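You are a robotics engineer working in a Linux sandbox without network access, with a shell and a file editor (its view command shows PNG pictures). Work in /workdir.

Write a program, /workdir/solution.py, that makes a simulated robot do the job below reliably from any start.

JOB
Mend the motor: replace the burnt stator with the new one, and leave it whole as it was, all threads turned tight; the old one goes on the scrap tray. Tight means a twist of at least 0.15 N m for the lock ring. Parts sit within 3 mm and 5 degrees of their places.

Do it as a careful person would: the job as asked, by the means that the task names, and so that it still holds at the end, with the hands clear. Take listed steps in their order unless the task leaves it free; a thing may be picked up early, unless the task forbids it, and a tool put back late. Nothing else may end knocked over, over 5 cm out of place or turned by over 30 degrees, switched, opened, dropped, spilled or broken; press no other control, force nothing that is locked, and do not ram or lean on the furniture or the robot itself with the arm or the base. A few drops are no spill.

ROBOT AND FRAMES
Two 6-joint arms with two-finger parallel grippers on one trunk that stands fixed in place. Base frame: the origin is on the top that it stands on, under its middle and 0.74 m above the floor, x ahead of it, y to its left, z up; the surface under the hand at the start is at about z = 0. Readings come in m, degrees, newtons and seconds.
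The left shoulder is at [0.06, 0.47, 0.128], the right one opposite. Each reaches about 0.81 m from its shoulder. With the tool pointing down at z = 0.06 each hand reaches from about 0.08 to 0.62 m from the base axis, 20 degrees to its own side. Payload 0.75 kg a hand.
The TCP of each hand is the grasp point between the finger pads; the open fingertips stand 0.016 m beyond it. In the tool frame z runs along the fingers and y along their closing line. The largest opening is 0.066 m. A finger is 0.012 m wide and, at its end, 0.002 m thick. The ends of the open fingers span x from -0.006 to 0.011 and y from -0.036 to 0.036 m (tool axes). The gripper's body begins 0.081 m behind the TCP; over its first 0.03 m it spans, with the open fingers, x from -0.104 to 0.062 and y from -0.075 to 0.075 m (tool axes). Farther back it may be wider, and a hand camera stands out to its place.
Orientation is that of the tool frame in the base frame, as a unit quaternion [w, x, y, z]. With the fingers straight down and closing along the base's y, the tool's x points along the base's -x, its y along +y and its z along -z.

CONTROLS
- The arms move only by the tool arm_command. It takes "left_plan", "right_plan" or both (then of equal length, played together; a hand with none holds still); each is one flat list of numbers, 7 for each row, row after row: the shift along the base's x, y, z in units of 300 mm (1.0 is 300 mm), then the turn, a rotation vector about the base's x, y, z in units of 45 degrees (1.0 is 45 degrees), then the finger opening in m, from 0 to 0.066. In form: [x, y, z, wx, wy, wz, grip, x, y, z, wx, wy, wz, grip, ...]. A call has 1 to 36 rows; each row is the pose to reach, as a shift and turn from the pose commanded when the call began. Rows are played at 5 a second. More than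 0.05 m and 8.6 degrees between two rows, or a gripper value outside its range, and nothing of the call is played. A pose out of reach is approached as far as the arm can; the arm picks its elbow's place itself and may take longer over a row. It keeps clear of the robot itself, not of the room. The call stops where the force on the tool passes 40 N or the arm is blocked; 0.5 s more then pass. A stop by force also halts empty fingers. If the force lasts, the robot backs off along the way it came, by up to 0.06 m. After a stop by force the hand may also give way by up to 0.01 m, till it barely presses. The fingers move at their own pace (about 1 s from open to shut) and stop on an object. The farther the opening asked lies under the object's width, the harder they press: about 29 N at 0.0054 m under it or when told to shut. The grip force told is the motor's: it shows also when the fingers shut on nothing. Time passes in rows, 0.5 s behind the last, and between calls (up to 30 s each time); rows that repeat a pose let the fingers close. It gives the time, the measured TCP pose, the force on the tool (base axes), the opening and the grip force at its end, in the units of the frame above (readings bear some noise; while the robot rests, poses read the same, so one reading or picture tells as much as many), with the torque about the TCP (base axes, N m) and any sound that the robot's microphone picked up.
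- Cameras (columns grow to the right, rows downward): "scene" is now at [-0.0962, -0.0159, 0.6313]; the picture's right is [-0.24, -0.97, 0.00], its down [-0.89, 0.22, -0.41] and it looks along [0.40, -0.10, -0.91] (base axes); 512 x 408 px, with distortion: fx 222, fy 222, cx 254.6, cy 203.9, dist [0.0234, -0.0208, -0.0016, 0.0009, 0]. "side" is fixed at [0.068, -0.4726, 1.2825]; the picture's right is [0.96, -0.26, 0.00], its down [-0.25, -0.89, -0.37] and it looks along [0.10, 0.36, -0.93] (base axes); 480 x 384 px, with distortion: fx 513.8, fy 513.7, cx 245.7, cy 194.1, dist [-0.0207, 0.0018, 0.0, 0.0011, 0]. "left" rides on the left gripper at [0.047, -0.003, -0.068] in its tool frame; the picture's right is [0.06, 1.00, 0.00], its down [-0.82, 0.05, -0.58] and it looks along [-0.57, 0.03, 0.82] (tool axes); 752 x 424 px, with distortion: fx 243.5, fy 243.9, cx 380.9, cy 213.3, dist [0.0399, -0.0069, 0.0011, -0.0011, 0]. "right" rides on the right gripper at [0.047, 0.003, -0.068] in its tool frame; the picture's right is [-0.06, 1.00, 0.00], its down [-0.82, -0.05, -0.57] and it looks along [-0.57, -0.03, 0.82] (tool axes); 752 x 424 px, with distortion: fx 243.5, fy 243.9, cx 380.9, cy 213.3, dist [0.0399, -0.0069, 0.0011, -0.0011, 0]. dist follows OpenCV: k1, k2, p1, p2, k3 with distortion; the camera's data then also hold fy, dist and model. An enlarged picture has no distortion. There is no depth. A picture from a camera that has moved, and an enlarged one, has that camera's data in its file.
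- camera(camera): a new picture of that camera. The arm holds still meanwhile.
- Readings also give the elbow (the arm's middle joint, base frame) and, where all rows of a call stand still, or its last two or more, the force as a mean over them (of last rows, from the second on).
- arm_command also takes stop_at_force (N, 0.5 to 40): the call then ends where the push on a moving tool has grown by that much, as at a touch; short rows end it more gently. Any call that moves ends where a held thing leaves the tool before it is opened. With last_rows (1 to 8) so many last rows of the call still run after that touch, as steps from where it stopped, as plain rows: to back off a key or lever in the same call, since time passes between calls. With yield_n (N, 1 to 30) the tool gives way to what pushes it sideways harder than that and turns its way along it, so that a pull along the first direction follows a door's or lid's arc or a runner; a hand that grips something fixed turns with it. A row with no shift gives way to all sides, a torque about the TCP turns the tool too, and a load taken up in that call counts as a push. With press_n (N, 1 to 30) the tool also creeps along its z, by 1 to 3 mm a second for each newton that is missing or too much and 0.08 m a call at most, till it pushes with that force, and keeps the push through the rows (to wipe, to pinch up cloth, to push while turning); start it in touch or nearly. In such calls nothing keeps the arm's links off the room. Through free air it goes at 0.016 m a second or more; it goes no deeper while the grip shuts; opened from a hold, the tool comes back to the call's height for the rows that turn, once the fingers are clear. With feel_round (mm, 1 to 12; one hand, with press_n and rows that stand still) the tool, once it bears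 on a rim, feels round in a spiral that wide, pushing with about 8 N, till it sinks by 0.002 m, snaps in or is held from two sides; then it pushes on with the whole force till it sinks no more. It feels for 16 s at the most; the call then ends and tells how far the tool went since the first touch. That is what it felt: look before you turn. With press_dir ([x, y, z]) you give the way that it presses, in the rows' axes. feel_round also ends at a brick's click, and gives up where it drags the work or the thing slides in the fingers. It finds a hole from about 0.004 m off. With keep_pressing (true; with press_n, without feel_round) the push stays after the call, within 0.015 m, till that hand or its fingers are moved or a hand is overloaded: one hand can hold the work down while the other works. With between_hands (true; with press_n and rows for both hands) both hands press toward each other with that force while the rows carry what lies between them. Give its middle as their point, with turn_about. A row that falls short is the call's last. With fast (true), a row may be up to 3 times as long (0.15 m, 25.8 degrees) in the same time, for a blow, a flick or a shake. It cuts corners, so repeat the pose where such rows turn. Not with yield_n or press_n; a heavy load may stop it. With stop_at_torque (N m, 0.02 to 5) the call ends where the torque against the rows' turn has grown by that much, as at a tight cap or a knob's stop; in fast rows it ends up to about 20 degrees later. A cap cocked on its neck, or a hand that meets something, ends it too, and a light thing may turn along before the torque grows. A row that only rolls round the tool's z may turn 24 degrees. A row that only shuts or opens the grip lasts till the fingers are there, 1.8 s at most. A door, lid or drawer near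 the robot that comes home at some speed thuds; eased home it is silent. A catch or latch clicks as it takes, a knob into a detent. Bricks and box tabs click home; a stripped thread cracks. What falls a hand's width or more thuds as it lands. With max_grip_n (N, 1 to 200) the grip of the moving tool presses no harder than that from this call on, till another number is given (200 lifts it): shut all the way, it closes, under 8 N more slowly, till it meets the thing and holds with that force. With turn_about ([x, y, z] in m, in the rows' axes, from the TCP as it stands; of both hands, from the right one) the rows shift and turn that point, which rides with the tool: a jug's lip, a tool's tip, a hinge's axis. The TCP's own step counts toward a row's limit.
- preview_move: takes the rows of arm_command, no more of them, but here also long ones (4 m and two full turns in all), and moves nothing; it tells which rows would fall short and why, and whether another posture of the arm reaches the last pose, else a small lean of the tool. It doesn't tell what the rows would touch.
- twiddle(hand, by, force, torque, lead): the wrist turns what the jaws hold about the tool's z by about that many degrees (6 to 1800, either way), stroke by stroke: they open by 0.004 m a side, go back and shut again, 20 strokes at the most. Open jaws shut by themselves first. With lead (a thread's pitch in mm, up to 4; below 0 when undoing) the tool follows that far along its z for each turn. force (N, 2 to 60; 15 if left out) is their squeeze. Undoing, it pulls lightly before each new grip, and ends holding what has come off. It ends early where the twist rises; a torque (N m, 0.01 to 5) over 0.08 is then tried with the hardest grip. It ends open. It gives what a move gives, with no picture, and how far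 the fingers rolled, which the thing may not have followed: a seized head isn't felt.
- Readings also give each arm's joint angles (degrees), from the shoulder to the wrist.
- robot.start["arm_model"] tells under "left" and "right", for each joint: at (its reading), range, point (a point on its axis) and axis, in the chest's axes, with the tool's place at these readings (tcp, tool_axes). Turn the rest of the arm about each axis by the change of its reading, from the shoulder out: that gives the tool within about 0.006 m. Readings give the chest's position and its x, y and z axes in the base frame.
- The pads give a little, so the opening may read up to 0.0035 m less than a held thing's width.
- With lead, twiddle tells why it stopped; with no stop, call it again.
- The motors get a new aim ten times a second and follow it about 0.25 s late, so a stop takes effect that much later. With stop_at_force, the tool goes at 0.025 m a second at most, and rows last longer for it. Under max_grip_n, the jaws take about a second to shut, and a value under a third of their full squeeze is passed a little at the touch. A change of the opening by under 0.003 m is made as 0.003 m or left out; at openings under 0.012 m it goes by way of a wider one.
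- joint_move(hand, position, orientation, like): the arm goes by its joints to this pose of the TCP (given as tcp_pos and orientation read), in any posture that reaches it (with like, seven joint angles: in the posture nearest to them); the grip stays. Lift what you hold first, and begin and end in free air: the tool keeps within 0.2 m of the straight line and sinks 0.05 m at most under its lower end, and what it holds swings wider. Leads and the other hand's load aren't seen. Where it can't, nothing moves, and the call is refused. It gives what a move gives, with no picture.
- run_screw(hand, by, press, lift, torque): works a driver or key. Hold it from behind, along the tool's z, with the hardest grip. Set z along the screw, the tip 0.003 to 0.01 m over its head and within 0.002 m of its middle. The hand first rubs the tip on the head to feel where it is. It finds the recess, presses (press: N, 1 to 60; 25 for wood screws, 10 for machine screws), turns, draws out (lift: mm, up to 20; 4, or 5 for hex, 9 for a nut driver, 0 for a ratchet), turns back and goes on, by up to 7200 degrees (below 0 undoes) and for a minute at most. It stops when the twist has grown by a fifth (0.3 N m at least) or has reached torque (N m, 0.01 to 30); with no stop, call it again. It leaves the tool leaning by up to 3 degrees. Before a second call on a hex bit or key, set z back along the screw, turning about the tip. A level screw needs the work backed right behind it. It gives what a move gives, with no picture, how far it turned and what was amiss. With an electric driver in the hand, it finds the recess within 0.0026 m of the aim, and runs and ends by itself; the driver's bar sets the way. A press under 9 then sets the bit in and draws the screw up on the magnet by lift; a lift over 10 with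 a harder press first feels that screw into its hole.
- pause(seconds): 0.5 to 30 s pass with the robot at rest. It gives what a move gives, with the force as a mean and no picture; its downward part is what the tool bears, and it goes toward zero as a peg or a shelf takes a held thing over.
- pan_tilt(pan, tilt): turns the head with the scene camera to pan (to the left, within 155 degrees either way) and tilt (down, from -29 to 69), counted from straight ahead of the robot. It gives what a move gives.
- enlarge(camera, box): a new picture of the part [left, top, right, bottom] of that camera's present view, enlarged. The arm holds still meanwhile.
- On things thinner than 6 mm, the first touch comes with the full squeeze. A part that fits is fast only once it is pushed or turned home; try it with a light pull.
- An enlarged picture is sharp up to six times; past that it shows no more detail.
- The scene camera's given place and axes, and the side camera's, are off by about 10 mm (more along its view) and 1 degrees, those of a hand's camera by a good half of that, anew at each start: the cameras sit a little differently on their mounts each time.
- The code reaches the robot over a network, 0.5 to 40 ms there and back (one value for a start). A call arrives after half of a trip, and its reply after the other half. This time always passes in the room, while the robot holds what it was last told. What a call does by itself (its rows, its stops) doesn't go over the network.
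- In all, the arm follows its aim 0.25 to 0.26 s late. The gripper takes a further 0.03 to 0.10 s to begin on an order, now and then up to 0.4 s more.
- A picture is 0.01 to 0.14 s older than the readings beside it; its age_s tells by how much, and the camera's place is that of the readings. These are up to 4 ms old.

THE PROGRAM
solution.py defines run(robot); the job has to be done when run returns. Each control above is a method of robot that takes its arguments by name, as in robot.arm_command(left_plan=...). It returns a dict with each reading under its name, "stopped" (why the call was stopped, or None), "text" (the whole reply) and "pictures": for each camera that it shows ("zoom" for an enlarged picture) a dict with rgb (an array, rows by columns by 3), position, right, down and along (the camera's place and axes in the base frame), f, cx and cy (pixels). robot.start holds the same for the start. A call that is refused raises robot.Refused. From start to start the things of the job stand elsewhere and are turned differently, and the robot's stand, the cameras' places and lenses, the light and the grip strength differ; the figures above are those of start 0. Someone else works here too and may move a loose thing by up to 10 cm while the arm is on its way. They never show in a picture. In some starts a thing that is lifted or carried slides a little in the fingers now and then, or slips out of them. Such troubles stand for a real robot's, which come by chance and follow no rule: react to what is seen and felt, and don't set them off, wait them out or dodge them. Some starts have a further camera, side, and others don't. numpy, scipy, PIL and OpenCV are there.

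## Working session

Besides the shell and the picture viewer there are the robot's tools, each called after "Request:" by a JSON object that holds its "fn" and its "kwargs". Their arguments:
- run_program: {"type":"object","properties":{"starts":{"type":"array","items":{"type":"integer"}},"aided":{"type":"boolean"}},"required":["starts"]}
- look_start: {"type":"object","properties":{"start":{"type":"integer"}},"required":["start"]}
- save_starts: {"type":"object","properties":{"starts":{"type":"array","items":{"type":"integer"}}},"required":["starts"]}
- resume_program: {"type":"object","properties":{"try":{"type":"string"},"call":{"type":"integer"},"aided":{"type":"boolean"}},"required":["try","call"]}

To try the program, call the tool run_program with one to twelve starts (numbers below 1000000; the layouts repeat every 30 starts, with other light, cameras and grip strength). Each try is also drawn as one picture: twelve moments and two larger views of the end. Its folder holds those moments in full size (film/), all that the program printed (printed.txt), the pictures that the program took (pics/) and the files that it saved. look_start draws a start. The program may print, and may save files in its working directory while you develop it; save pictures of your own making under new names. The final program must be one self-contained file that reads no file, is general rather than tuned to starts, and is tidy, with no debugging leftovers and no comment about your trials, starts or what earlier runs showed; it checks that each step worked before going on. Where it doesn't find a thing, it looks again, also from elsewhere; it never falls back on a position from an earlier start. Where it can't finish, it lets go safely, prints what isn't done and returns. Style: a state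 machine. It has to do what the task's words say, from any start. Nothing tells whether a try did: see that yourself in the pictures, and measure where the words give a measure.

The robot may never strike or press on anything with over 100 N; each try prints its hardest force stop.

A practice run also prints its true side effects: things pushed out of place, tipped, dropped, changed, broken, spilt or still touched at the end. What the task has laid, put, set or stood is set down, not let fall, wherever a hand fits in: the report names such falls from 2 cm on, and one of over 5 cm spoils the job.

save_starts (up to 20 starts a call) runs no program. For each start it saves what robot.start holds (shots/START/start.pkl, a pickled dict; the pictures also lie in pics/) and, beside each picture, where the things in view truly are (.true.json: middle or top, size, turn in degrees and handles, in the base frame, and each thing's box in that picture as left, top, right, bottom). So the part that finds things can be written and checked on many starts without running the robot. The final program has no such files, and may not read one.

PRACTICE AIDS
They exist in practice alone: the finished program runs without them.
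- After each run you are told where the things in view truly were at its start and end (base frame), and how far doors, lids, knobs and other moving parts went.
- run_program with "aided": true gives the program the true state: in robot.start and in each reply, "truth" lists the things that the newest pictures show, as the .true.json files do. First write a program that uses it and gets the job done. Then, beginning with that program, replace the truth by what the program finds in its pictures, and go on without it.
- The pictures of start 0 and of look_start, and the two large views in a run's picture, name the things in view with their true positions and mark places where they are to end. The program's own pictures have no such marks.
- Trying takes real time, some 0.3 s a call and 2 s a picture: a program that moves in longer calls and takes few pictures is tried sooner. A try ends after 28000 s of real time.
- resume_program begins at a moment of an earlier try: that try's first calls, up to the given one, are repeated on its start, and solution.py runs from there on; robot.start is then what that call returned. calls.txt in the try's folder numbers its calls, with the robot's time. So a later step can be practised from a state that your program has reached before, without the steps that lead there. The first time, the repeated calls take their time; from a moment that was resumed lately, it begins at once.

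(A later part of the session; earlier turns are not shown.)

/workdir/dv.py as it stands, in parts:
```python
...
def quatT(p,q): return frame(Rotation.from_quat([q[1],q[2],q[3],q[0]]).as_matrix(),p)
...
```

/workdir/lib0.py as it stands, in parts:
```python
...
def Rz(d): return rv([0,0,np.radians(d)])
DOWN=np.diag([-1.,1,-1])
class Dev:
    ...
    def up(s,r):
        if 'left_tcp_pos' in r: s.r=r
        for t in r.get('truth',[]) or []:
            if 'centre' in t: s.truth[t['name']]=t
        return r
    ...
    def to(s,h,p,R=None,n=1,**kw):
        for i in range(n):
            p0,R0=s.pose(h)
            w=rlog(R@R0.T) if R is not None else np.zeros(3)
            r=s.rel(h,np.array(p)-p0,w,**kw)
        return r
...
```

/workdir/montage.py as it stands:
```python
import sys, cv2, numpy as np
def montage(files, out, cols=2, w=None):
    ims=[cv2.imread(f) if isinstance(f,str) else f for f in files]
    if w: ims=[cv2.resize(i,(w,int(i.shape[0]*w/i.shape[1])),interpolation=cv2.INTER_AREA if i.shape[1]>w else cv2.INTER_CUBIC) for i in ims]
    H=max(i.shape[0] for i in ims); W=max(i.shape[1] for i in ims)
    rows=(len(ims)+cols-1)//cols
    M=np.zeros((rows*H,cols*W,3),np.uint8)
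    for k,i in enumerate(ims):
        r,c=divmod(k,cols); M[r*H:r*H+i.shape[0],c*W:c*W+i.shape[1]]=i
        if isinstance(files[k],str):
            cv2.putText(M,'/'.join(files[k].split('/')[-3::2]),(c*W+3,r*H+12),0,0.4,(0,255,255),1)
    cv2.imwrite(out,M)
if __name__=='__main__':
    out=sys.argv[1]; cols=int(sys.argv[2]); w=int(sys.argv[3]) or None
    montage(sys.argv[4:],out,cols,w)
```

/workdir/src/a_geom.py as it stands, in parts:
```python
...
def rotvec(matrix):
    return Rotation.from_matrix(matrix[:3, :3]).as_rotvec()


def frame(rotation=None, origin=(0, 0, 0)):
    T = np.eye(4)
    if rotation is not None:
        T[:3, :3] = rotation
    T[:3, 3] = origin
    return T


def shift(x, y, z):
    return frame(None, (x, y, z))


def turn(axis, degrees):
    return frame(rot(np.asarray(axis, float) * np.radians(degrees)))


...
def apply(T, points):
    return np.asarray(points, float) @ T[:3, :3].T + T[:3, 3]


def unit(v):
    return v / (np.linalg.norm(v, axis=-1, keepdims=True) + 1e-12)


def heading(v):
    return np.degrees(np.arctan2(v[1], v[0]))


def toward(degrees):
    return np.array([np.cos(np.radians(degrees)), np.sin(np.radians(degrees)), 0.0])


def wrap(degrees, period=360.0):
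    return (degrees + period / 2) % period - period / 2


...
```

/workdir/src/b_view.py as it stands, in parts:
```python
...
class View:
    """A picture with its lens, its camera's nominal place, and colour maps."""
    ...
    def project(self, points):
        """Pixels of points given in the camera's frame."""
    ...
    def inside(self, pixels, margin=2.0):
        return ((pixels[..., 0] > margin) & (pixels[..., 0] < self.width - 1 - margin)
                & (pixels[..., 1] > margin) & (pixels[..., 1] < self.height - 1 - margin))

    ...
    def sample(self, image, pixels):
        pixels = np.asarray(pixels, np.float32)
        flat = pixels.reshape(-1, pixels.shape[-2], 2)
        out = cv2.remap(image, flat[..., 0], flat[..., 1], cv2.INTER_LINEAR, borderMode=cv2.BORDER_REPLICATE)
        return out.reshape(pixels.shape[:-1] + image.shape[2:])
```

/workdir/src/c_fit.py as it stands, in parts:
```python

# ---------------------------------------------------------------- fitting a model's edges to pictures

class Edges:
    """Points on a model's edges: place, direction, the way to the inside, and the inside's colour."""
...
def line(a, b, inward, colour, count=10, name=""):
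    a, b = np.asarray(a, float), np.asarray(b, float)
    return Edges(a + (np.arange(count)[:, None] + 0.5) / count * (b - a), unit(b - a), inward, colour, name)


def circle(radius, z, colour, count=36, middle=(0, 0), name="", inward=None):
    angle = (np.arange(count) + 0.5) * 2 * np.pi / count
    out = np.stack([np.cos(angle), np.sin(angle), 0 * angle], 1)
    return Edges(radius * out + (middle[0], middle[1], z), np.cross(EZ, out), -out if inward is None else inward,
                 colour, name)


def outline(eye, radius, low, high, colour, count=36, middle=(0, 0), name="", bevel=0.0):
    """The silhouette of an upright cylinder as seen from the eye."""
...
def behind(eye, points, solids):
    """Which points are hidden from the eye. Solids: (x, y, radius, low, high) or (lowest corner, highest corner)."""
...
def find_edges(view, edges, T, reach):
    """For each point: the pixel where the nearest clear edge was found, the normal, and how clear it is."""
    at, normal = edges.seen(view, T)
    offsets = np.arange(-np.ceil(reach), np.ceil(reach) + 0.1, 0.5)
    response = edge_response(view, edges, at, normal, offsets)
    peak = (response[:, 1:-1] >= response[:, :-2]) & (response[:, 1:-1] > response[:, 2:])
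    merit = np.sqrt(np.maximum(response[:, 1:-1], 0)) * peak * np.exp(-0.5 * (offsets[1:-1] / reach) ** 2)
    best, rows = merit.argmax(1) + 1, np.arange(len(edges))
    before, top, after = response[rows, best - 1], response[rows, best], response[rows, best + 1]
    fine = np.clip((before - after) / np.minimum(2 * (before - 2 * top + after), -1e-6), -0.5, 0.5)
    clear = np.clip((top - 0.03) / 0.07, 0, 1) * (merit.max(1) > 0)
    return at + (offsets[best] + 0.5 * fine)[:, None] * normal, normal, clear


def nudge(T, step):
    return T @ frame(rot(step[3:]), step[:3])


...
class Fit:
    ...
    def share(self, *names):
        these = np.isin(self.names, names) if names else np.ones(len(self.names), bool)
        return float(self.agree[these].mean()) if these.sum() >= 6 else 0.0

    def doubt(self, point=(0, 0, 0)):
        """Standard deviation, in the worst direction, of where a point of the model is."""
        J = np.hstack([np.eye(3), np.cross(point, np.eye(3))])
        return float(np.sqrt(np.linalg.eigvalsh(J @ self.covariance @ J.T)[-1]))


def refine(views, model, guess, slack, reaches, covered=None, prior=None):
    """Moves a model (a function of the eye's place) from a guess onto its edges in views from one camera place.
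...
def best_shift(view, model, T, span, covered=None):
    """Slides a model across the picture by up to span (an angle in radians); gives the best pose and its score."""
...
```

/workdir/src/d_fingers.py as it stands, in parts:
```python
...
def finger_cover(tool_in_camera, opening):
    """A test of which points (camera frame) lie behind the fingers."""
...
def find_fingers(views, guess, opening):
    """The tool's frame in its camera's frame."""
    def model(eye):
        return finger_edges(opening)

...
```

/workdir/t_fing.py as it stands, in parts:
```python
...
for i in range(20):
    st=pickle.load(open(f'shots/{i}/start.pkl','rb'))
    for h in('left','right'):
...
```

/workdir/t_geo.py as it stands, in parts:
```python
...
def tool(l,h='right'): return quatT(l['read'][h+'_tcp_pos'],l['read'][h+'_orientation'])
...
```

View /workdir/v/a.png

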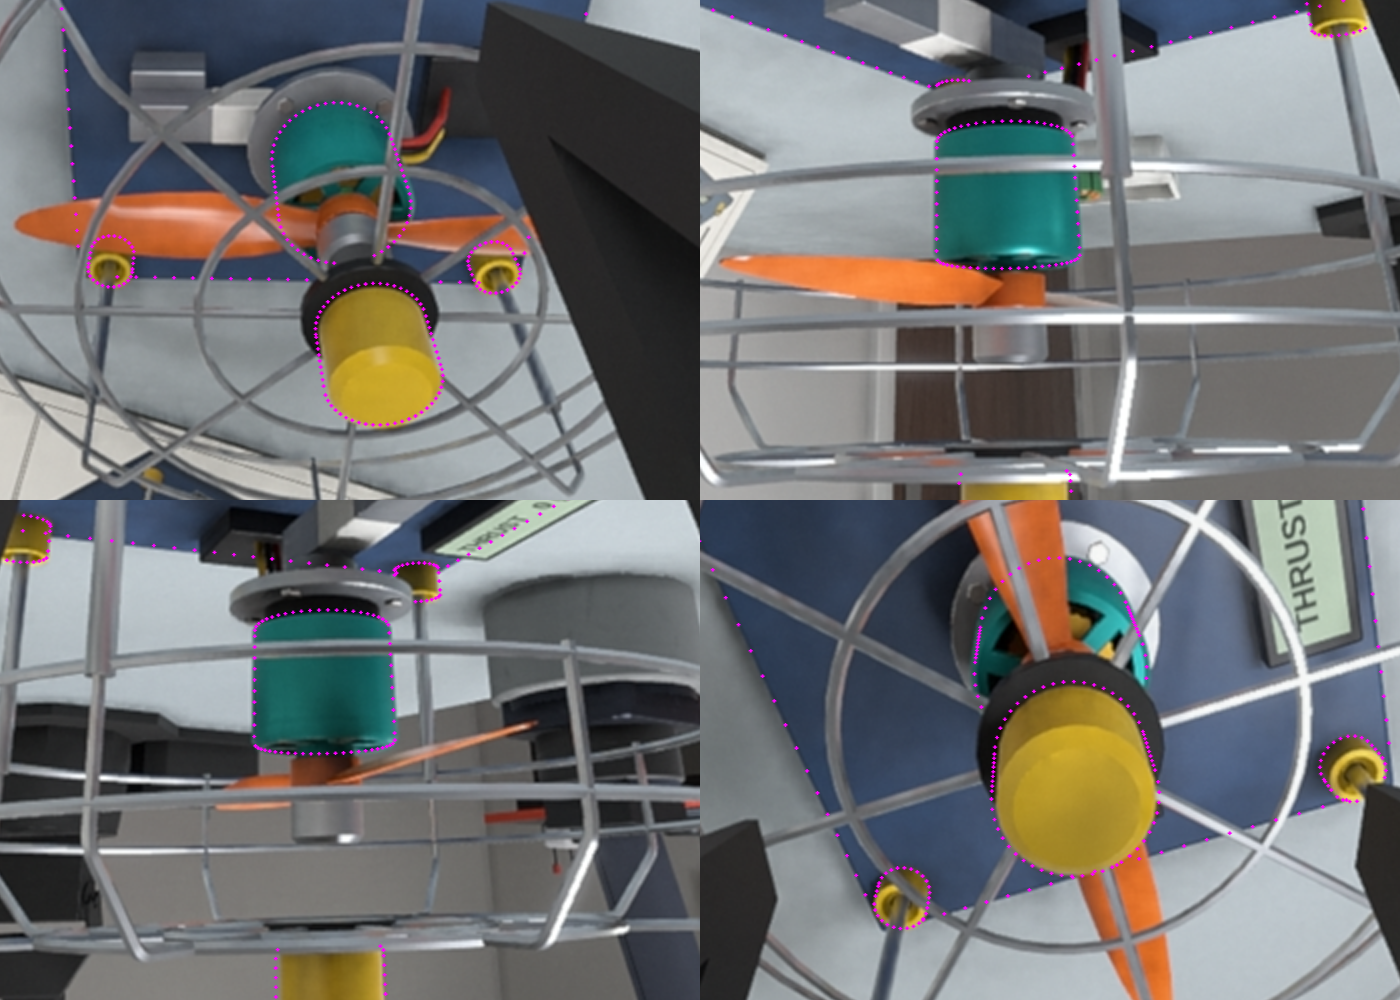

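```bash
cd /workdir; python3 - <<'EOF'
s=open('src/c_fit.py').read()
old=s[s.index("    best, rows = merit.argmax(1)"):s.index("def nudge")]
new='''    best = merit.argmax(1) + 1
    clear = np.clip((response[np.arange(len(edges)), best] - 0.03) / 0.07, 0, 1) * (merit.max(1) > 0)
    at = at + offsets[best, None] * normal
    return at + edge_middle(view, at, normal)[:, None] * normal, normal, clear


def edge_middle(view, at, normal):
    """How far along the normal the raw colour is half way from one side's to the other's."""
    steps = np.arange(-3, 3.1, 0.5)
    spots, side = at[:, None] + steps[None, :, None] * normal[:, None], normal[:, None, ::-1] * (1, -1)
    profile = sum(view.sample(view.rgb, spots + k * side) for k in (-1.5, 0, 1.5))
    change = profile[:, -3:].mean(1) - profile[:, :3].mean(1)
    slope = np.maximum(((profile[:, 2:] - profile[:, :-2]) * change[:, None]).sum(2), 0) ** 2 + 1e-6
    return (slope * steps[1:-1]).sum(1) / slope.sum(1)


'''
open('src/c_fit.py','w').write(s.replace(old,new))
EOF
python3 t_geo.py | tail -9 | head -2
cat > src/e_kin.py <<'EOF'

# ---------------------------------------------------------------- an arm's kinematics

class Chain:
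    """The six turning joints of an arm, in the base frame; angles in radians."""

    JOINTS = [0, 1, 3, 4, 5, 6]

    def __init__(self, model, chest):
        def rows(key):
            return np.array(model[key], float)[self.JOINTS]

        self.home, self.range = np.radians(rows("at")), np.radians(rows("range"))
        self.points, self.axes = apply(chest, rows("point")), unit(rows("axis")) @ chest[:3, :3].T
        u, _, vt = np.linalg.svd(np.array(model["tool_axes"], float).T)
        self.tool = chest @ frame(u @ vt, model["tcp"])
        self.shoulder = self.points[1]

    def forward(self, joints):
        """The tool's pose, and its shift and turn for a unit turn of each joint."""
        T, points, axes = np.eye(4), np.zeros((6, 3)), np.zeros((6, 3))
        for i, R in enumerate(rot(self.axes * (joints - self.home)[:, None])):
            points[i], axes[i] = apply(T, self.points[i]), T[:3, :3] @ self.axes[i]
            T = T @ frame(R, self.points[i] - R @ self.points[i])
        T = T @ self.tool
        return T, np.vstack([np.cross(axes, T[:3, 3] - points).T, axes.T])

    def pose(self, joints):
        return self.forward(joints)[0]

    def solve(self, target, joints):
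        """Joint angles near the given ones for a pose, and by how far (m) they miss it."""
        joints, scale = np.array(joints, float), np.array([1, 1, 1, 0.2, 0.2, 0.2])
        for _ in range(60):
            T, J = self.forward(joints)
            miss = difference(target, T) * scale
            if np.linalg.norm(miss) < 1e-6:
                break
            J = J * scale[:, None]
            step = np.linalg.solve(J.T @ J + (1e-6 + 0.02 * miss @ miss) * np.eye(6), J.T @ miss)
            joints = np.clip(joints + step / max(1, np.abs(step).max() / 0.4), *self.range.T)
        return joints, float(np.linalg.norm(miss))


def difference(a, b):
    """Shift and turn, in the base frame's axes, that take pose b to pose a."""
    return np.concatenate([a[:3, 3] - b[:3, 3], rotvec(a[:3, :3] @ b[:3, :3].T)])

EOF
cat > t_kin.py <<'EOF'
exec(open('dv.py').read())
p,O,F=pickle.load(open('geo19.pkl','rb')); st=pickle.load(open('shots/19/start.pkl','rb'))
ch=Chain(st['arm_model']['right'],frame(np.array(st['chest axes']).T,st['chest position']))
S=shift(.227,-.067,0)@turn(EZ,-73)
Q=[]
for T,r in O:
    q=np.radians(r['right_joint angles'])[Chain.JOINTS]; M=quatT(r['right_tcp_pos'],r['right_orientation'])
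    d=difference(M,ch.pose(q)); 
    if len(Q)<7: print((d[:3]*1000).round(1),np.degrees(d[3:]).round(2))
    Q.append(ch.solve(M,q)[0])
def res(x,sag):
    out=[]
    for q,(T,r) in zip(Q,O):
        dq=x[:6].copy()
        if sag:
            J=ch.forward(q)[1]; P=ch.pose(q)
            tau=J.T@np.r_[0,0,-1,np.cross(-0.1*P[:3,2],[0,0,-1])]
            dq+=tau*np.r_[0,x[12],x[13],x[14],x[15],0]
        true=S@inv(T)@F@frame(rot(x[9:12]*[1,1,0]),x[6:9])
        d=difference(true,ch.pose(q+dq)); out+=list(d[:3]*1000)+list(np.degrees(d[3:])*4)
    return np.r_[out,x[:12]*10,x[12:]*.1]
for sag in (0,1):
    s=least_squares(res,np.zeros(16),args=(sag,)); print(np.degrees(s.x[:6]),s.x[6:9]*1000,np.degrees(s.x[9:11]),s.x[12:])
    print((s.fun[:90].reshape(-1,6)/[1,1,1,4,4,4]).round(1).T)
EOF
python3 t_kin.py
```

```text
0.76 0.8 0.76 0.76 0.7 0.77 0.78 0.79 0.8 0.79 0.85 0.86 0.77 0.81 0.79 {'b': '3.51+-0.22', 's': '72.35+-0.05', 'sr': '8.02+-0.03', 'sb': '13.00+-0.15', 'sz': '24.21+-0.16', 'kr': '12.02+-0.03', 'kb': '137.32+-0.16', 'kt': '157.83+-0.16', 'br': '18.53+-0.04', 'bb': '59.87+-0.15', 'bt': '89.71+-0.15'}
{'bell': (0.68, 0.52), 'knob': (0.95, 0.21), 'plate': (0.77, 0.21), 'platelow': (0.7, 0.39), 'socket': (0.85, 0.4)}
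[-0.2 -0.3 -0.1] [-0.02 -0.04  0.04]
[-0.1 -0.2 -0. ] [-0.04  0.02 -0.05]
[-0.3  0.1 -0.1] [-0.01  0.04 -0.05]
[-0.2 -0.1 -0.1] [0.02 0.01 0.01]
[-0.1 -0.4 -0.3] [-0.06 -0.03 -0.12]
[-0.2  0.1 -0.1] [0.   0.03 0.02]
[-0.3 -0.2  0.2] [-0.06  0.    0.12]
[-0.9569  0.4812 -0.452   0.6032  1.7801 -4.6735] [-1.3274  1.5651  0.5968] [ 0.393  -0.0874] [0. 0. 0. 0.]
[[ 1.2  0.8  0.2 -0.1  1.   1.9  0.4  0.6 -1.4 -1.  -0.1  0.9  1.7  0.  -1.5]
 [-1.4 -0.7 -0.6 -0.3 -0.7 -1.9  2.7 -1.  -0.   0.6  1.2  1.   0.6  1.2 -0.1]
 [ 0.1 -0.5  0.3  1.2 -0.6 -2.4 -0.8  0.1  0.4  0.4  0.3  0.2  0.4  0.3  0.2]
 [-0.1 -0.1 -0.   0.1  0.1  0.5 -0.1 -0.   0.  -0.1  0.   0.  -0.1 -0.  -0. ]
 [ 0.1 -0.1 -0.2 -0.3  0.3  0.4  0.4 -0.1 -0.  -0.  -0.   0.1  0.1  0.1 -0.2]
 [-0.1 -0.   0.  -0.1 -0.1 -0.   0.1  0.1  0.1  0.1  0.2  0.1  0.1  0.2  0. ]]
[-0.9535  0.9692 -0.1099  0.5768  1.6578 -4.6982] [-1.522   1.4965  1.1163] [ 0.4064 -0.1399] [-0.0202 -0.0162 -0.1507 -0.0647]
[[ 1.2  0.8  0.  -0.4  1.1  1.9  0.7  0.4 -1.5 -1.  -0.1  0.9  1.6 -0.  -1.6]
 [-1.7 -0.8 -0.6 -0.2 -0.8 -1.8  2.3 -1.   0.   0.6  1.1  0.9  0.3  1.2 -0. ]
 [ 0.4 -0.1  0.6  1.1 -0.1 -1.8 -0.9  0.4  0.1  0.1 -0.1 -0.2  0.  -0.1 -0.2]
 [-0.1  0.   0.1  0.1  0.   0.6 -0.3  0.1  0.  -0.1 -0.  -0.  -0.1 -0.  -0. ]
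 [ 0.1 -0.1 -0.2 -0.2  0.1  0.4  0.2 -0.1  0.  -0.   0.   0.1  0.2  0.1 -0.1]
 [-0.1 -0.1 -0.  -0.1 -0.  -0.   0.2  0.   0.   0.1  0.1  0.1  0.1  0.2 -0. ]]
```

```bash
cd /workdir; cat > e.py <<'EOF'
def run(robot):
    D=Dev(robot); st=robot.start; out={}
    chs={h:Chain(st['arm_model'][h],frame(np.array(st['chest axes']).T,st['chest position'])) for h in('left','right')}
    D.to('left',[0.22,0.18,0.22],Rz(-60)@DOWN);D.to('right',[0.22,-0.18,0.22],Rz(60)@DOWN)
    def meas(h):
        q=np.radians(D.r[h+'_joint angles'])[Chain.JOINTS]; p,R=D.pose(h); T,J=chs[h].forward(q)
        W=np.r_[[1e4]*3,[1e3]*3]; A=np.vstack([J*W[:,None],np.eye(6)*2e3]); return q+np.linalg.lstsq(A,np.r_[difference(frame(R,p),T)*W,np.zeros(6)],rcond=None)[0]
    qc={h:meas(h) for h in chs}; log={h:[] for h in chs}
    amp=np.radians([.1,.12,.15,.3,.3,.3])
    for s in [1]*10+[-1]*20+[1]*20+[-1]*10:
        plan={}
        for h in chs:
            n=qc[h]+s*amp; d=difference(chs[h].pose(n),chs[h].pose(qc[h])); qc[h]=n
            plan[h+'_plan']=[float(x) for x in np.r_[d[:3]/.3,np.degrees(d[3:])/45,.066]]
        D.up(robot.arm_command(**plan))
        for h in chs: log[h].append(np.r_[qc[h],meas(h),D.r[h+'_ft_force'],D.r[h+'_torque']])
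    pickle.dump(log,open('db.pkl','wb'))
EOF
cat lib0.py src/a_geom.py src/e_kin.py e.py > solution.py
```

```text
(no output)
```

Request:
{"fn": "run_program", "kwargs": {"starts": [1,4,7]}}

```text
start 1: the program ran to its end; ended at 48 s after 62 calls; force stops 0; side effects: none; picture: runs/006_start1/film.png
truly, at the start (base frame, m): thrust stand middle [0.255, -0.013, 0.043], turned -128.0 degrees; new stator middle [0.308, 0.231, 0.012], turned -76.0 degrees; lock ring middle [0.255, -0.013, 0.08], turned -128.0 degrees; propeller rotor middle [0.255, -0.013, 0.087], turned -128.0 degrees; wire guard middle [0.255, -0.013, 0.085], turned -128.0 degrees; burnt stator middle [0.255, -0.013, 0.069], turned -128.0 degrees; scrap tray top [0.297, -0.264, 0.004], turned -81.0 degrees; scrap tray middle [0.297, -0.264, 0.014], turned -81.0 degrees; spares tray middle [0.308, 0.231, 0.007], turned -76.0 degrees; motor leaflet middle [0.544, 0.068, 0.133], turned -86.0 degrees
truly, at the end (base frame, m): thrust stand middle [0.255, -0.013, 0.043], turned -128.0 degrees; new stator middle [0.308, 0.231, 0.012], turned -76.0 degrees; lock ring middle [0.255, -0.013, 0.08], turned -128.0 degrees; propeller rotor middle [0.255, -0.013, 0.087], turned -128.0 degrees; wire guard middle [0.255, -0.013, 0.085], turned -128.0 degrees; burnt stator middle [0.255, -0.013, 0.069], turned -128.0 degrees; scrap tray top [0.297, -0.264, 0.004], turned -81.0 degrees; spares tray middle [0.308, 0.231, 0.007], turned -76.0 degrees; scrap tray middle [0.297, -0.264, 0.014], turned -81.0 degrees; motor leaflet middle [0.544, 0.068, 0.133], turned -86.0 degrees

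start 4: the program ran to its end; ended at 48 s after 62 calls; force stops 0; side effects: none; picture: runs/006_start4/film.png
truly, at the start (base frame, m): thrust stand middle [0.197, -0.001, 0.043], turned -83.0 degrees; new stator middle [0.301, 0.214, 0.012], turned -96.0 degrees; lock ring middle [0.197, -0.001, 0.08], turned -83.0 degrees; propeller rotor middle [0.197, -0.001, 0.087], turned -83.0 degrees; wire guard middle [0.197, -0.001, 0.085], turned -83.0 degrees; scrap tray top [0.275, -0.26, 0.004], turned -110.0 degrees; motor leaflet middle [0.528, 0.026, 0.133], turned -79.0 degrees; scrap tray middle [0.275, -0.26, 0.014], turned -110.0 degrees; spares tray middle [0.301, 0.214, 0.007], turned -96.0 degrees
truly, at the end (base frame, m): thrust stand middle [0.197, -0.001, 0.043], turned -83.0 degrees; new stator middle [0.301, 0.214, 0.012], turned -96.0 degrees; lock ring middle [0.197, -0.001, 0.08], turned -83.0 degrees; propeller rotor middle [0.197, -0.001, 0.087], turned -83.0 degrees; wire guard middle [0.197, -0.001, 0.085], turned -83.0 degrees; scrap tray top [0.275, -0.26, 0.004], turned -110.0 degrees; scrap tray middle [0.275, -0.26, 0.014], turned -110.0 degrees; spares tray middle [0.301, 0.214, 0.007], turned -96.0 degrees; motor leaflet middle [0.528, 0.026, 0.133], turned -79.0 degrees

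start 7: the program ran to its end; ended at 49 s after 62 calls; force stops 0; side effects: none; picture: runs/006_start7/film.png
truly, at the start (base frame, m): thrust stand middle [0.192, 0.038, 0.043], turned -82.0 degrees; new stator middle [0.284, 0.249, 0.012], turned -75.0 degrees; propeller rotor middle [0.192, 0.038, 0.087], turned -82.0 degrees; wire guard middle [0.192, 0.038, 0.085], turned -82.0 degrees; scrap tray top [0.317, -0.202, 0.004], turned -107.0 degrees; scrap tray middle [0.317, -0.202, 0.014], turned -107.0 degrees; motor leaflet middle [0.53, 0.089, 0.133], turned -87.0 degrees; spares tray middle [0.284, 0.249, 0.007], turned -75.0 degrees
truly, at the end (base frame, m): thrust stand middle [0.192, 0.038, 0.043], turned -82.0 degrees; new stator middle [0.284, 0.249, 0.012], turned -75.0 degrees; propeller rotor middle [0.192, 0.038, 0.087], turned -82.0 degrees; wire guard middle [0.192, 0.038, 0.085], turned -82.0 degrees; scrap tray top [0.317, -0.202, 0.004], turned -107.0 degrees; spares tray middle [0.284, 0.249, 0.007], turned -75.0 degrees; scrap tray middle [0.317, -0.202, 0.014], turned -107.0 degrees; motor leaflet middle [0.53, 0.089, 0.133], turned -87.0 degrees
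```

```bash
cd /workdir; python3 -c "import matplotlib" 2>&1; python3 - <<'EOF'
import pickle,glob,numpy as np,cv2
im=np.full((6*200,6*250,3),255,np.uint8); r=0
for run in sorted(glob.glob('runs/*'))[-3:]:
    L=pickle.load(open(run+'/db.pkl','rb'))
    for h in L:
        a=np.degrees(np.array(L[h])[:,:12]); a-=np.tile(a[-1,:6],2)
        for j in range(6):
            s=np.abs(a[:,j]).max()*1.3
            pts=np.c_[j*250+125+a[:,j]/s*120, r*200+100-a[:,6+j]/s*95].astype(np.int32)
            cv2.polylines(im,[pts],False,(200,0,0),1); [cv2.circle(im,tuple(map(int,p)),2,(0,0,255),-1) for p in pts]
            cv2.rectangle(im,(j*250,r*200),(j*250+250,r*200+200),(0,0,0)); cv2.line(im,(j*250+5,r*200+195),(j*250+245,r*200+5),(180,180,180))
            cv2.putText(im,f'{h} j{j} +-{s:.1f}',(j*250+4,r*200+14),0,.4,(0,0,0))
        o=a[:,:6]-a[:,6:]; print(run,h,'hi',o[44:50].mean(0).round(2),'lo',o[24:30].mean(0).round(2),'w',(o[44:50].mean(0)-o[24:30].mean(0)).round(2))
        r+=1
cv2.imwrite('v/a.png',im)
EOF
```

```text
Traceback (most recent call last):
  File "<string>", line 1, in <module>
    import matplotlib
ModuleNotFoundError: No module named 'matplotlib'
runs/006_start1 left hi [ 0.42  0.63  0.38  0.24 -0.12  0.73] lo [-0.1  -0.33 -0.47 -0.21 -0.38  0.37] w [0.52 0.96 0.86 0.46 0.26 0.37]
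runs/006_start1 right hi [ 0.01  0.9  -0.05  0.23  0.24  0.69] lo [-0.44 -0.02 -0.82 -0.2   0.07  0.41] w [0.46 0.92 0.77 0.42 0.17 0.28]
runs/006_start4 left hi [-0.05  1.1   0.01  0.32  0.16  0.33] lo [-0.37  0.23 -1.03 -0.15  0.2   0.03] w [ 0.33  0.87  1.04  0.47 -0.04  0.3 ]
runs/006_start4 right hi [-0.21  1.08 -0.09 -0.09  0.13  0.39] lo [-0.53  0.11 -1.01 -0.34 -0.04  0.13] w [0.32 0.97 0.93 0.25 0.17 0.25]
runs/006_start7 left hi [ 0.02  1.4  -0.45  0.2   0.62  0.81] lo [-0.58  0.27 -1.31 -0.18  0.42  0.44] w [0.6  1.12 0.85 0.38 0.2  0.36]
runs/006_start7 right hi [-0.17  1.09 -0.24  0.18  0.41  0.43] lo [-0.6   0.02 -1.01 -0.16 -0.01 -0.06] w [0.43 1.07 0.77 0.34 0.42 0.49]
```

View /workdir/v/a.png

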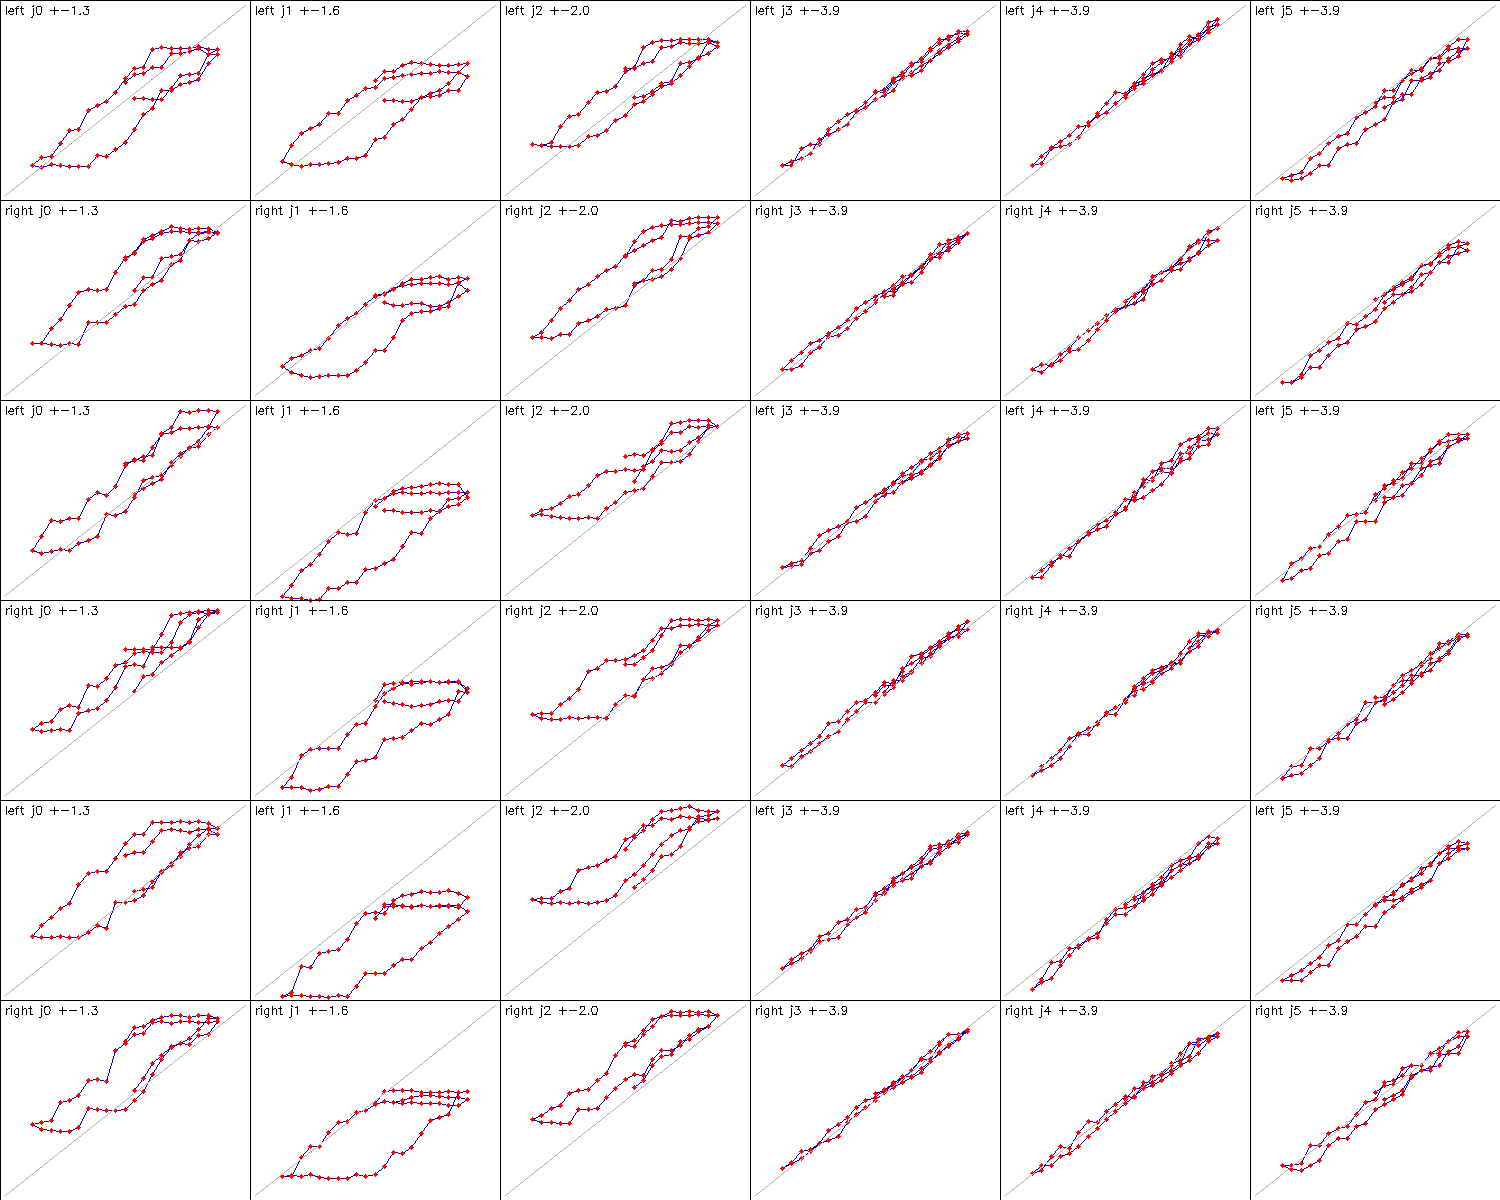

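```bash
cd /workdir; cat > t_top.py <<'EOF'
exec(open('dv.py').read())
ims=[]
for i in (0,1,3,5,6,10,12,13,14,16,17,18):
    st=pickle.load(open(f'shots/{i}/start.pkl','rb')); v=View(st['pictures']['scene'])
    X,Y=np.meshgrid(np.arange(.8,-.25,-.004),np.arange(.8,-.8,-.004),indexing='ij')
    P=np.stack([X,Y,0*X],-1); px=v.project(apply(inv(v.pose),P))
    im=np.ascontiguousarray(v.sample(v.rgb,px)[...,::-1]*v.inside(px)[...,None]).astype(np.uint8)
    for x in np.arange(-.2,.81,.2):
        for y in np.arange(-.6,.61,.2): cv2.drawMarker(im,(int((.8-y)/.004),int((.8-x)/.004)),(0,0,255) if abs(x)+abs(y)<.01 else (255,0,255),cv2.MARKER_CROSS,5)
    cv2.putText(im,str(i),(5,15),0,.5,(0,255,255)); ims.append(im)
montage(ims,'v/a.png',4)
EOF
python3 t_top.py
```

```text
(no output)
```

View /workdir/v/a.png

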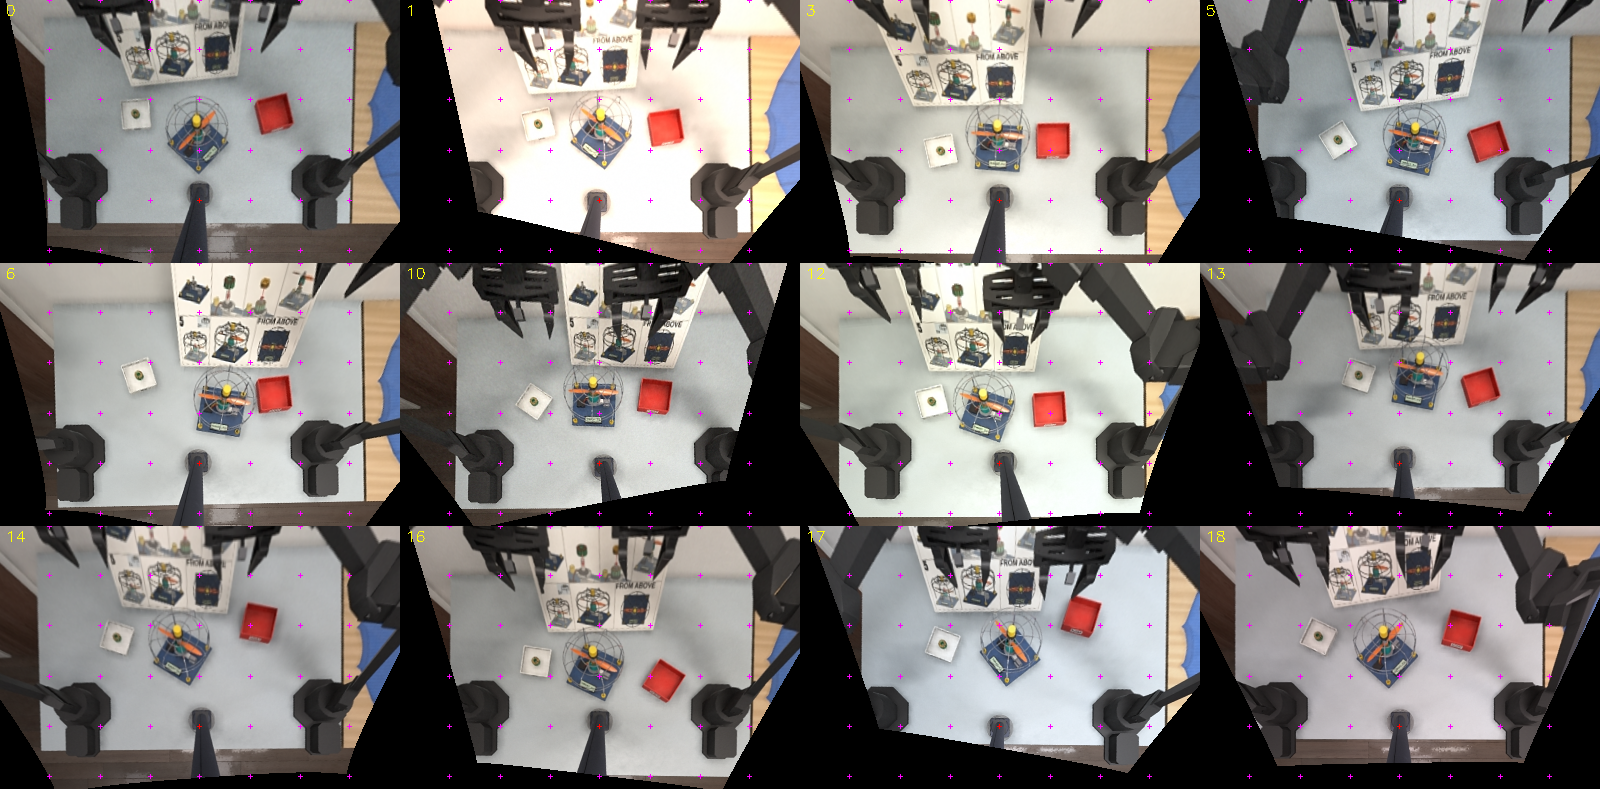

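```bash
cd /workdir; cat > src/f_arm.py <<'EOF'

# ---------------------------------------------------------------- an arm with its hand and camera

OPEN = 0.066
DOWN = frame(np.diag([-1.0, 1.0, -1.0]))
DEAD_BAND = np.radians([0.45, 1.0, 0.85, 0.35, 0.25, 0.33])


def hand_pose(place, yaw, tilt=0.0):
    """Fingertips' middle at a place, the camera looking toward yaw, the fingers leaning that way by tilt."""
    return shift(*place) @ turn(EZ, yaw) @ turn(EY, -tilt) @ DOWN @ shift(*-TIP)


def yaw_of(tool):
    return heading(tool[:3, 1]) - 90


class Arm:
    """Keeps an estimate of where the hand truly is, and moves it through the joints' friction."""

    def __init__(self, robot, name):
        start = robot.start
        self.robot, self.name = robot, name
        self.chain = Chain(start["arm_model"][name], frame(np.array(start["chest axes"]).T, start["chest position"]))
        self.offsets, self.bias = np.zeros(6), np.eye(4)
        self.slack = np.zeros(6)
        self.grip = OPEN
        self.read(start)
        self.tool_in_camera = inv(View(start["pictures"][name]).pose) @ self.chain.pose(self.joints)

    def read(self, reply):
        w, x, y, z = reply[self.name + "_orientation"]
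        told = frame(Rotation.from_quat([x, y, z, w]).as_matrix(), reply[self.name + "_tcp_pos"])
        joints = np.radians(reply[self.name + "_joint angles"])[Chain.JOINTS]
        T, J = self.chain.forward(joints)
        weight = np.array([5, 5, 5, 0.5, 0.5, 0.5])
        self.joints = joints + np.linalg.lstsq(np.vstack([J * weight[:, None], np.eye(6)]),
                                               np.r_[difference(told, T) * weight, np.zeros(6)], rcond=None)[0]
        self.opening = reply[self.name + "_grip_width"]
        self.force = np.array(reply[self.name + "_ft_force"])
        self.torque = np.array(reply[self.name + "_torque"])
        self.reply = reply
        return reply

    def pose(self):
        return self.bias @ self.chain.pose(self.joints + self.offsets)

    def tip(self):
        return apply(self.pose(), TIP)

    def camera(self):
        return self.pose() @ inv(self.tool_in_camera)

    def bearing(self, place):
        return heading(np.asarray(place) - self.chain.shoulder)

    def anchor(self, true_pose):
        """Takes a measured pose of the tool as the truth, and explains what it can by offsets of the joints."""
        spread = np.radians([1.0, 1.0, 1.0, 2.0, 2.0, 4.0])
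        noise = np.r_[0.008, 0.008, 0.003, np.radians([0.2, 0.2, 1.0])]
        for _ in range(3):
            T, J = self.chain.forward(self.joints + self.offsets)
            A = np.vstack([J / noise[:, None], np.diag(1 / spread)])
            self.offsets = self.offsets + np.linalg.lstsq(
                A, np.r_[difference(true_pose, T) / noise, -self.offsets / spread], rcond=None)[0]
        self.bias = true_pose @ inv(self.chain.pose(self.joints + self.offsets))

    def solve(self, target, joints):
        joints, miss = self.chain.solve(inv(self.bias) @ target, joints + self.offsets)
        return joints - self.offsets, miss

    def path(self, target, step, turn_step):
        """Joint angles along a straight move, with the wrist rolling the way round that its range allows."""
        start = self.pose()
        yaws = [self.bearing(T[:3, 3]) + wrap(yaw_of(T) - self.bearing(T[:3, 3])) for T in (start, target)]
        leans = [rotvec(turn(EZ, -yaw) @ T @ inv(DOWN)) for yaw, T in zip(yaws, (start, target))]
        angle = np.hypot(yaws[1] - yaws[0], np.degrees(np.linalg.norm(leans[1] - leans[0])))
        count = int(np.ceil(max(np.linalg.norm(target[:3, 3] - start[:3, 3]) / step, angle / turn_step, 1e-3)))
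        way = [self.joints]
        for s in np.arange(1, count + 1) / count:
            T = turn(EZ, (1 - s) * yaws[0] + s * yaws[1]) @ frame(rot((1 - s) * leans[0] + s * leans[1])) @ DOWN
            T[:3, 3] = (1 - s) * start[:3, 3] + s * target[:3, 3]
            way.append(self.solve(T, way[-1])[0])
        return way[1:]

    def play(self, way, **options):
        """Sends joint angles as rows, each led by what is left of the joint's dead band."""
        before, slack, last, lead = self.joints, self.slack.copy(), self.joints, np.zeros(6)
        origin, rows = self.chain.pose(before), []
        for joints in way:
            step = joints - last
            wanted = np.clip(step / np.radians(0.06), -1, 1) * 0.42 * DEAD_BAND
            take_up = np.where((wanted - slack) * step > 0, wanted - slack, 0.0) * (np.abs(step) > np.radians(0.02))
            slack, lead, last = slack + take_up, lead + take_up, joints
            move = difference(self.chain.pose(joints + lead), origin)
            rows += [*(move[:3] / 0.3), *(np.degrees(move[3:]) / 45), self.grip]
        self.read(self.robot.arm_command(**{self.name + "_plan": [float(x) for x in rows]}, **options))
        self.slack = np.clip(slack + last - self.joints, -0.5 * DEAD_BAND, 0.5 * DEAD_BAND)
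        return self.reply

    def move(self, target, step=0.03, turn_step=7.0, **options):
        """A straight move. Returns why it was stopped, or None."""
        way = self.path(target, step, turn_step)
        size = int(np.ceil(len(way) / np.ceil(len(way) / 20)))
        for first in range(0, len(way), size):
            if self.play(way[first:first + size], **options)["stopped"]:
                return self.reply["stopped"]
        return None

    def miss(self, target, point=TIP):
        now = self.pose()
        return np.r_[apply(target, point) - apply(now, point), difference(target, now)[3:]]

    def settle(self, target, point=TIP, within=0.0006, degrees=0.7, height=2.0, tries=10):
        """Brings a point that rides with the tool to its target; the wrist trims what the big joints can't."""
        weight = np.r_[1 / within, 1 / within, 1 / (height * within), [1 / np.radians(degrees)] * 3]
        for _ in range(tries):
            miss = self.miss(target, point)
            if max(np.linalg.norm(part) for part in np.split(miss * weight, [2, 3])) < 1:
                return True
            T, J = self.chain.forward(self.joints + self.offsets)
            J[:3] += np.cross(J[3:].T, T[:3, :3] @ point).T
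            A, b = J * weight[:, None], miss * weight
            best = None
            for held in range(8):
                free = np.array([not held & 1, not held & 2, not held & 4, True, True, True])
                step = np.zeros(6)
                step[free] = np.linalg.solve(A[:, free].T @ A[:, free] + 2e3 * np.eye(free.sum()), A[:, free].T @ b)
                cost = np.sum((A @ step - b) ** 2) + 0.25 * free.sum()
                if best is None or cost < best[0]:
                    best = cost, step
            size = max(np.linalg.norm(J[:3] @ best[1]) / 0.025, np.linalg.norm(J[3:] @ best[1]) / np.radians(5), 1)
            if self.play([self.joints + best[1] / size])["stopped"]:
                return False
        return False

    def set_grip(self, opening, **options):
        self.grip = opening
        return self.play([self.joints] * 2, **options)

    def look(self, box=None):
        if box is None:
            return View(self.robot.camera(camera=self.name)["pictures"][self.name])
        return View(self.robot.enlarge(camera=self.name, box=[int(b) for b in box])["pictures"]["zoom"])

    def cover(self):
        return finger_cover(self.tool_in_camera, self.opening)


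def box_round(view, points, margin=1.15):
    """The box of the picture's shape that holds these points (camera frame), for enlarging up to six times."""
    pixels, size = view.project(points), np.array([view.width, view.height], float)
    low, high = pixels.min(0), pixels.max(0)
    extent = size * np.clip(((high - low) * margin / size).max(), 1 / 6, 1)
    corner = np.clip((low + high - extent) / 2, 0, size - extent)
    return np.round(np.r_[corner, corner + extent])

EOF
cat > src/g_models.py <<'EOF'

# ---------------------------------------------------------------- the things (each in its own frame, z up)

PLATE_HALF, PLATE_TOP, PLATE_BOTTOM = 0.086, 0.0115, 0.0035
SOCKETS = 0.0723 * np.array([(1, 1), (-1, 1), (-1, -1), (1, -1)])


def plate_edges(eye):
    edges = Edges()
    for k in range(4):
        out, across = toward(90 * k), 0.075 * toward(90 * k + 90)
        side_shows = eye @ out > PLATE_HALF + 0.1 * eye[2]
        middle = PLATE_HALF * out + EZ * (PLATE_BOTTOM if side_shows else PLATE_TOP)
        edges += line(middle - across, middle + across, EZ if side_shows else -out, "blue", 20, "plate")
        edges += outline(eye, 0.008, 0.013, 0.0242, "yellow", 24, SOCKETS[k], "socket")
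    return edges

EOF
cat > devhelp.py <<'EOF'
import pickle
np.set_printoptions(precision=4, suppress=True, linewidth=160)
LOG=[]
def truth_of(robot_reply,T):
    for t in robot_reply.get('truth',[]) or []:
        if 'centre' in t: T[t['name']]=t
def rec(a,tag,views,**kw):
    LOG.append(dict(tag=tag,hand=a.name,views=[dict(rgb=v.rgb.astype(np.uint8),focal=v.focal,centre=v.centre,dist=v.dist,pose=v.pose) for v in views],tic=a.tool_in_camera,opening=a.opening,cam=a.camera(),joints=a.joints,**kw))
    pickle.dump(LOG,open('rec.pkl','wb'))
def show(a,tag=''):
    T=a.pose(); print(f"{tag} t={a.reply['time']} tip={(a.tip()*1000).round(1)} yaw={yaw_of(T):.1f} lean={np.degrees(rotvec(turn(EZ,-yaw_of(T))@T@inv(DOWN)))[:2].round(1)} F={a.force} T={a.torque} w={a.opening} gf={a.reply[a.name+'_grip_force']} {a.reply['stopped'] or ''}", *[l for l in a.reply['text'].split('\n') if not l.startswith(('time','left','right','chest','head'))])
def stand_model(guard,rotor):
    solids=[(0,0,.024,.051,.053)]+[(0,0,.0175,.061,.088)]*rotor+[(0,0,.016,.132,.136),(0,0,.011,.138,.156)]*guard
    def m(eye):
        e=plate_edges(eye)
        if guard: e+=outline(eye,.012,.1373,.1578,'yellow',48,name='knob',bevel=.001)
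        if rotor: e+=outline(eye,.0185,.06,.0897,'teal',48,name='bell',bevel=.001)
        return e[~behind(eye,e.points,solids)]
    return m
def fix(a,S,m,coarse=False,tag='fix',zoom=None):
    v=a.look(); vs=[v]; g=inv(a.camera())@S; cov=a.cover()
    if coarse:
        c=[]
        for roll in (-4,0,4):
            for k in (.92,1,1.08):
                g1=turn(unit(g[:3,3]),roll)@g; g1[:3,3]*=k
                c.append(best_shift(v,m,g1,.17,cov))
        f=max([refine(vs,m,x,[.03]*3+[5]*3,[40,25,15,8,5],cov,prior=g) for x,_ in sorted(c,key=lambda t:-t[1])[:3]],key=Fit.share)
    else: f=refine(vs,m,g,[.005]*3+[1.5]*3,[30,20,12,8,5],cov)
    if zoom is not None:
        vs.append(a.look(box_round(v,apply(f.pose,zoom)))); f=refine(vs,m,f.pose,[.005]*3+[1.5]*3,[8,5,4],cov,prior=g)
    true=S@inv(f.pose)@a.tool_in_camera; d=difference(true,a.pose())
    a.anchor(true); print(tag,'share %.2f doubt %.2f'%(f.share(),f.doubt((0,0,.09))*1000),'corr',(d[:3]*1000).round(1),np.degrees(d[3:]).round(2)); rec(a,tag,vs,T=f.pose)
def zbox(r,z0,z1): return [(x,y,z) for x in(-r,r) for y in(-r,r) for z in(z0,z1)]
EOF
cat >> dv.py <<'EOF'
def loadrec(run):
    L=pickle.load(open(run+'/rec.pkl','rb'))
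    for l in L:
        vs=[]
        for d in l['views']:
            v=View.__new__(View); v.__dict__=dict(d); v.rgb=d['rgb'].astype(np.float32); v.height,v.width=v.rgb.shape[:2]; v.maps={}; vs.append(v)
        l['views']=vs
    return L
EOF
cat > e.py <<'EOF'
def run(robot):
    TR={}; truth_of(robot.start,TR); t=TR['thrust stand']; c=np.array(t['centre'])*[1,1,0]; S=shift(*c)@turn(EZ,t['yaw'])
    l,a=Arm(robot,'left'),Arm(robot,'right')
    l.move(hand_pose((.25,.3,.23),0)); a.read(l.reply)
    yaw=a.bearing(c); yaw=t['yaw']+45+90*round((yaw-t['yaw']-45)/90)
    a.move(hand_pose(c-.1*toward(yaw)+.21*EZ,yaw))
    vs=[a.look(),a.look([240,90,540,259])]; f=find_fingers(vs,a.tool_in_camera,a.opening); print('fingers',f.share()); a.tool_in_camera=f.pose
    m=stand_model(1,1); fix(a,S,m,True)
    T=hand_pose(c+.175*EZ,yaw); a.move(T); show(a); print(a.settle(T)); show(a); fix(a,S,m); a.settle(T)
    T=hand_pose(c+.139*EZ,yaw); a.move(T,.01); show(a); print(a.settle(T)); show(a); fix(a,S,m,zoom=zbox(.03,.13,.16)); a.settle(T)
    a.set_grip(0); show(a,'grip'); fix(a,S,m,tag='gripped')
    for z in (.149,.16,.19,.23,.26):
        a.move(hand_pose(c+z*EZ,yaw),.01); show(a,'lift'); 
        if z in (.16,.26): fix(a,S,stand_model(0,1),tag='lifted',zoom=zbox(.08,0,.02))
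    p=np.array([.04,-.21,0])
    a.move(hand_pose(p+.26*EZ,yaw+20)); show(a)
    for z in (.16,.14,.134,.13,.126,.122,.118):
        a.move(hand_pose(p+z*EZ,yaw+20),.01); show(a,f'down {z}')
    rec(a,'parked',[a.look()])
    a.set_grip(OPEN); show(a,'open');rec(a,'parked_open',[a.look()]); a.move(hand_pose(p+.2*EZ,yaw+20)); rec(a,'parked_up',[a.look()])
    yaw=t['yaw']+135
    T=hand_pose(c+.13*EZ,yaw); a.move(hand_pose(c+.2*EZ,yaw)); a.move(T); m=stand_model(0,1); fix(a,S,m,zoom=zbox(.04,.05,.11)); a.settle(T)
    T=hand_pose(c+.068*EZ,yaw); a.move(T,.01); a.settle(T); fix(a,S,m,zoom=zbox(.04,.05,.11)); a.settle(T)
    a.set_grip(0); show(a,'grip'); fix(a,S,m,tag='gripped')
    for z in (.072,.076,.08,.085,.09,.1,.11,.13):
        a.move(hand_pose(c+z*EZ,yaw),.005); show(a,f'lift {z}'); 
    fix(a,S,stand_model(0,0),tag='rotor up',zoom=zbox(.03,.05,.15))
    v=View(robot.camera(camera='scene')['pictures']['scene'])
    robot.enlarge(camera='scene',box=[int(x) for x in box_round(v,apply(inv(v.pose)@S,zbox(.03,.05,.15)))])
EOF
cat src/*.py devhelp.py e.py > solution.py
```

```text
(no output)
```

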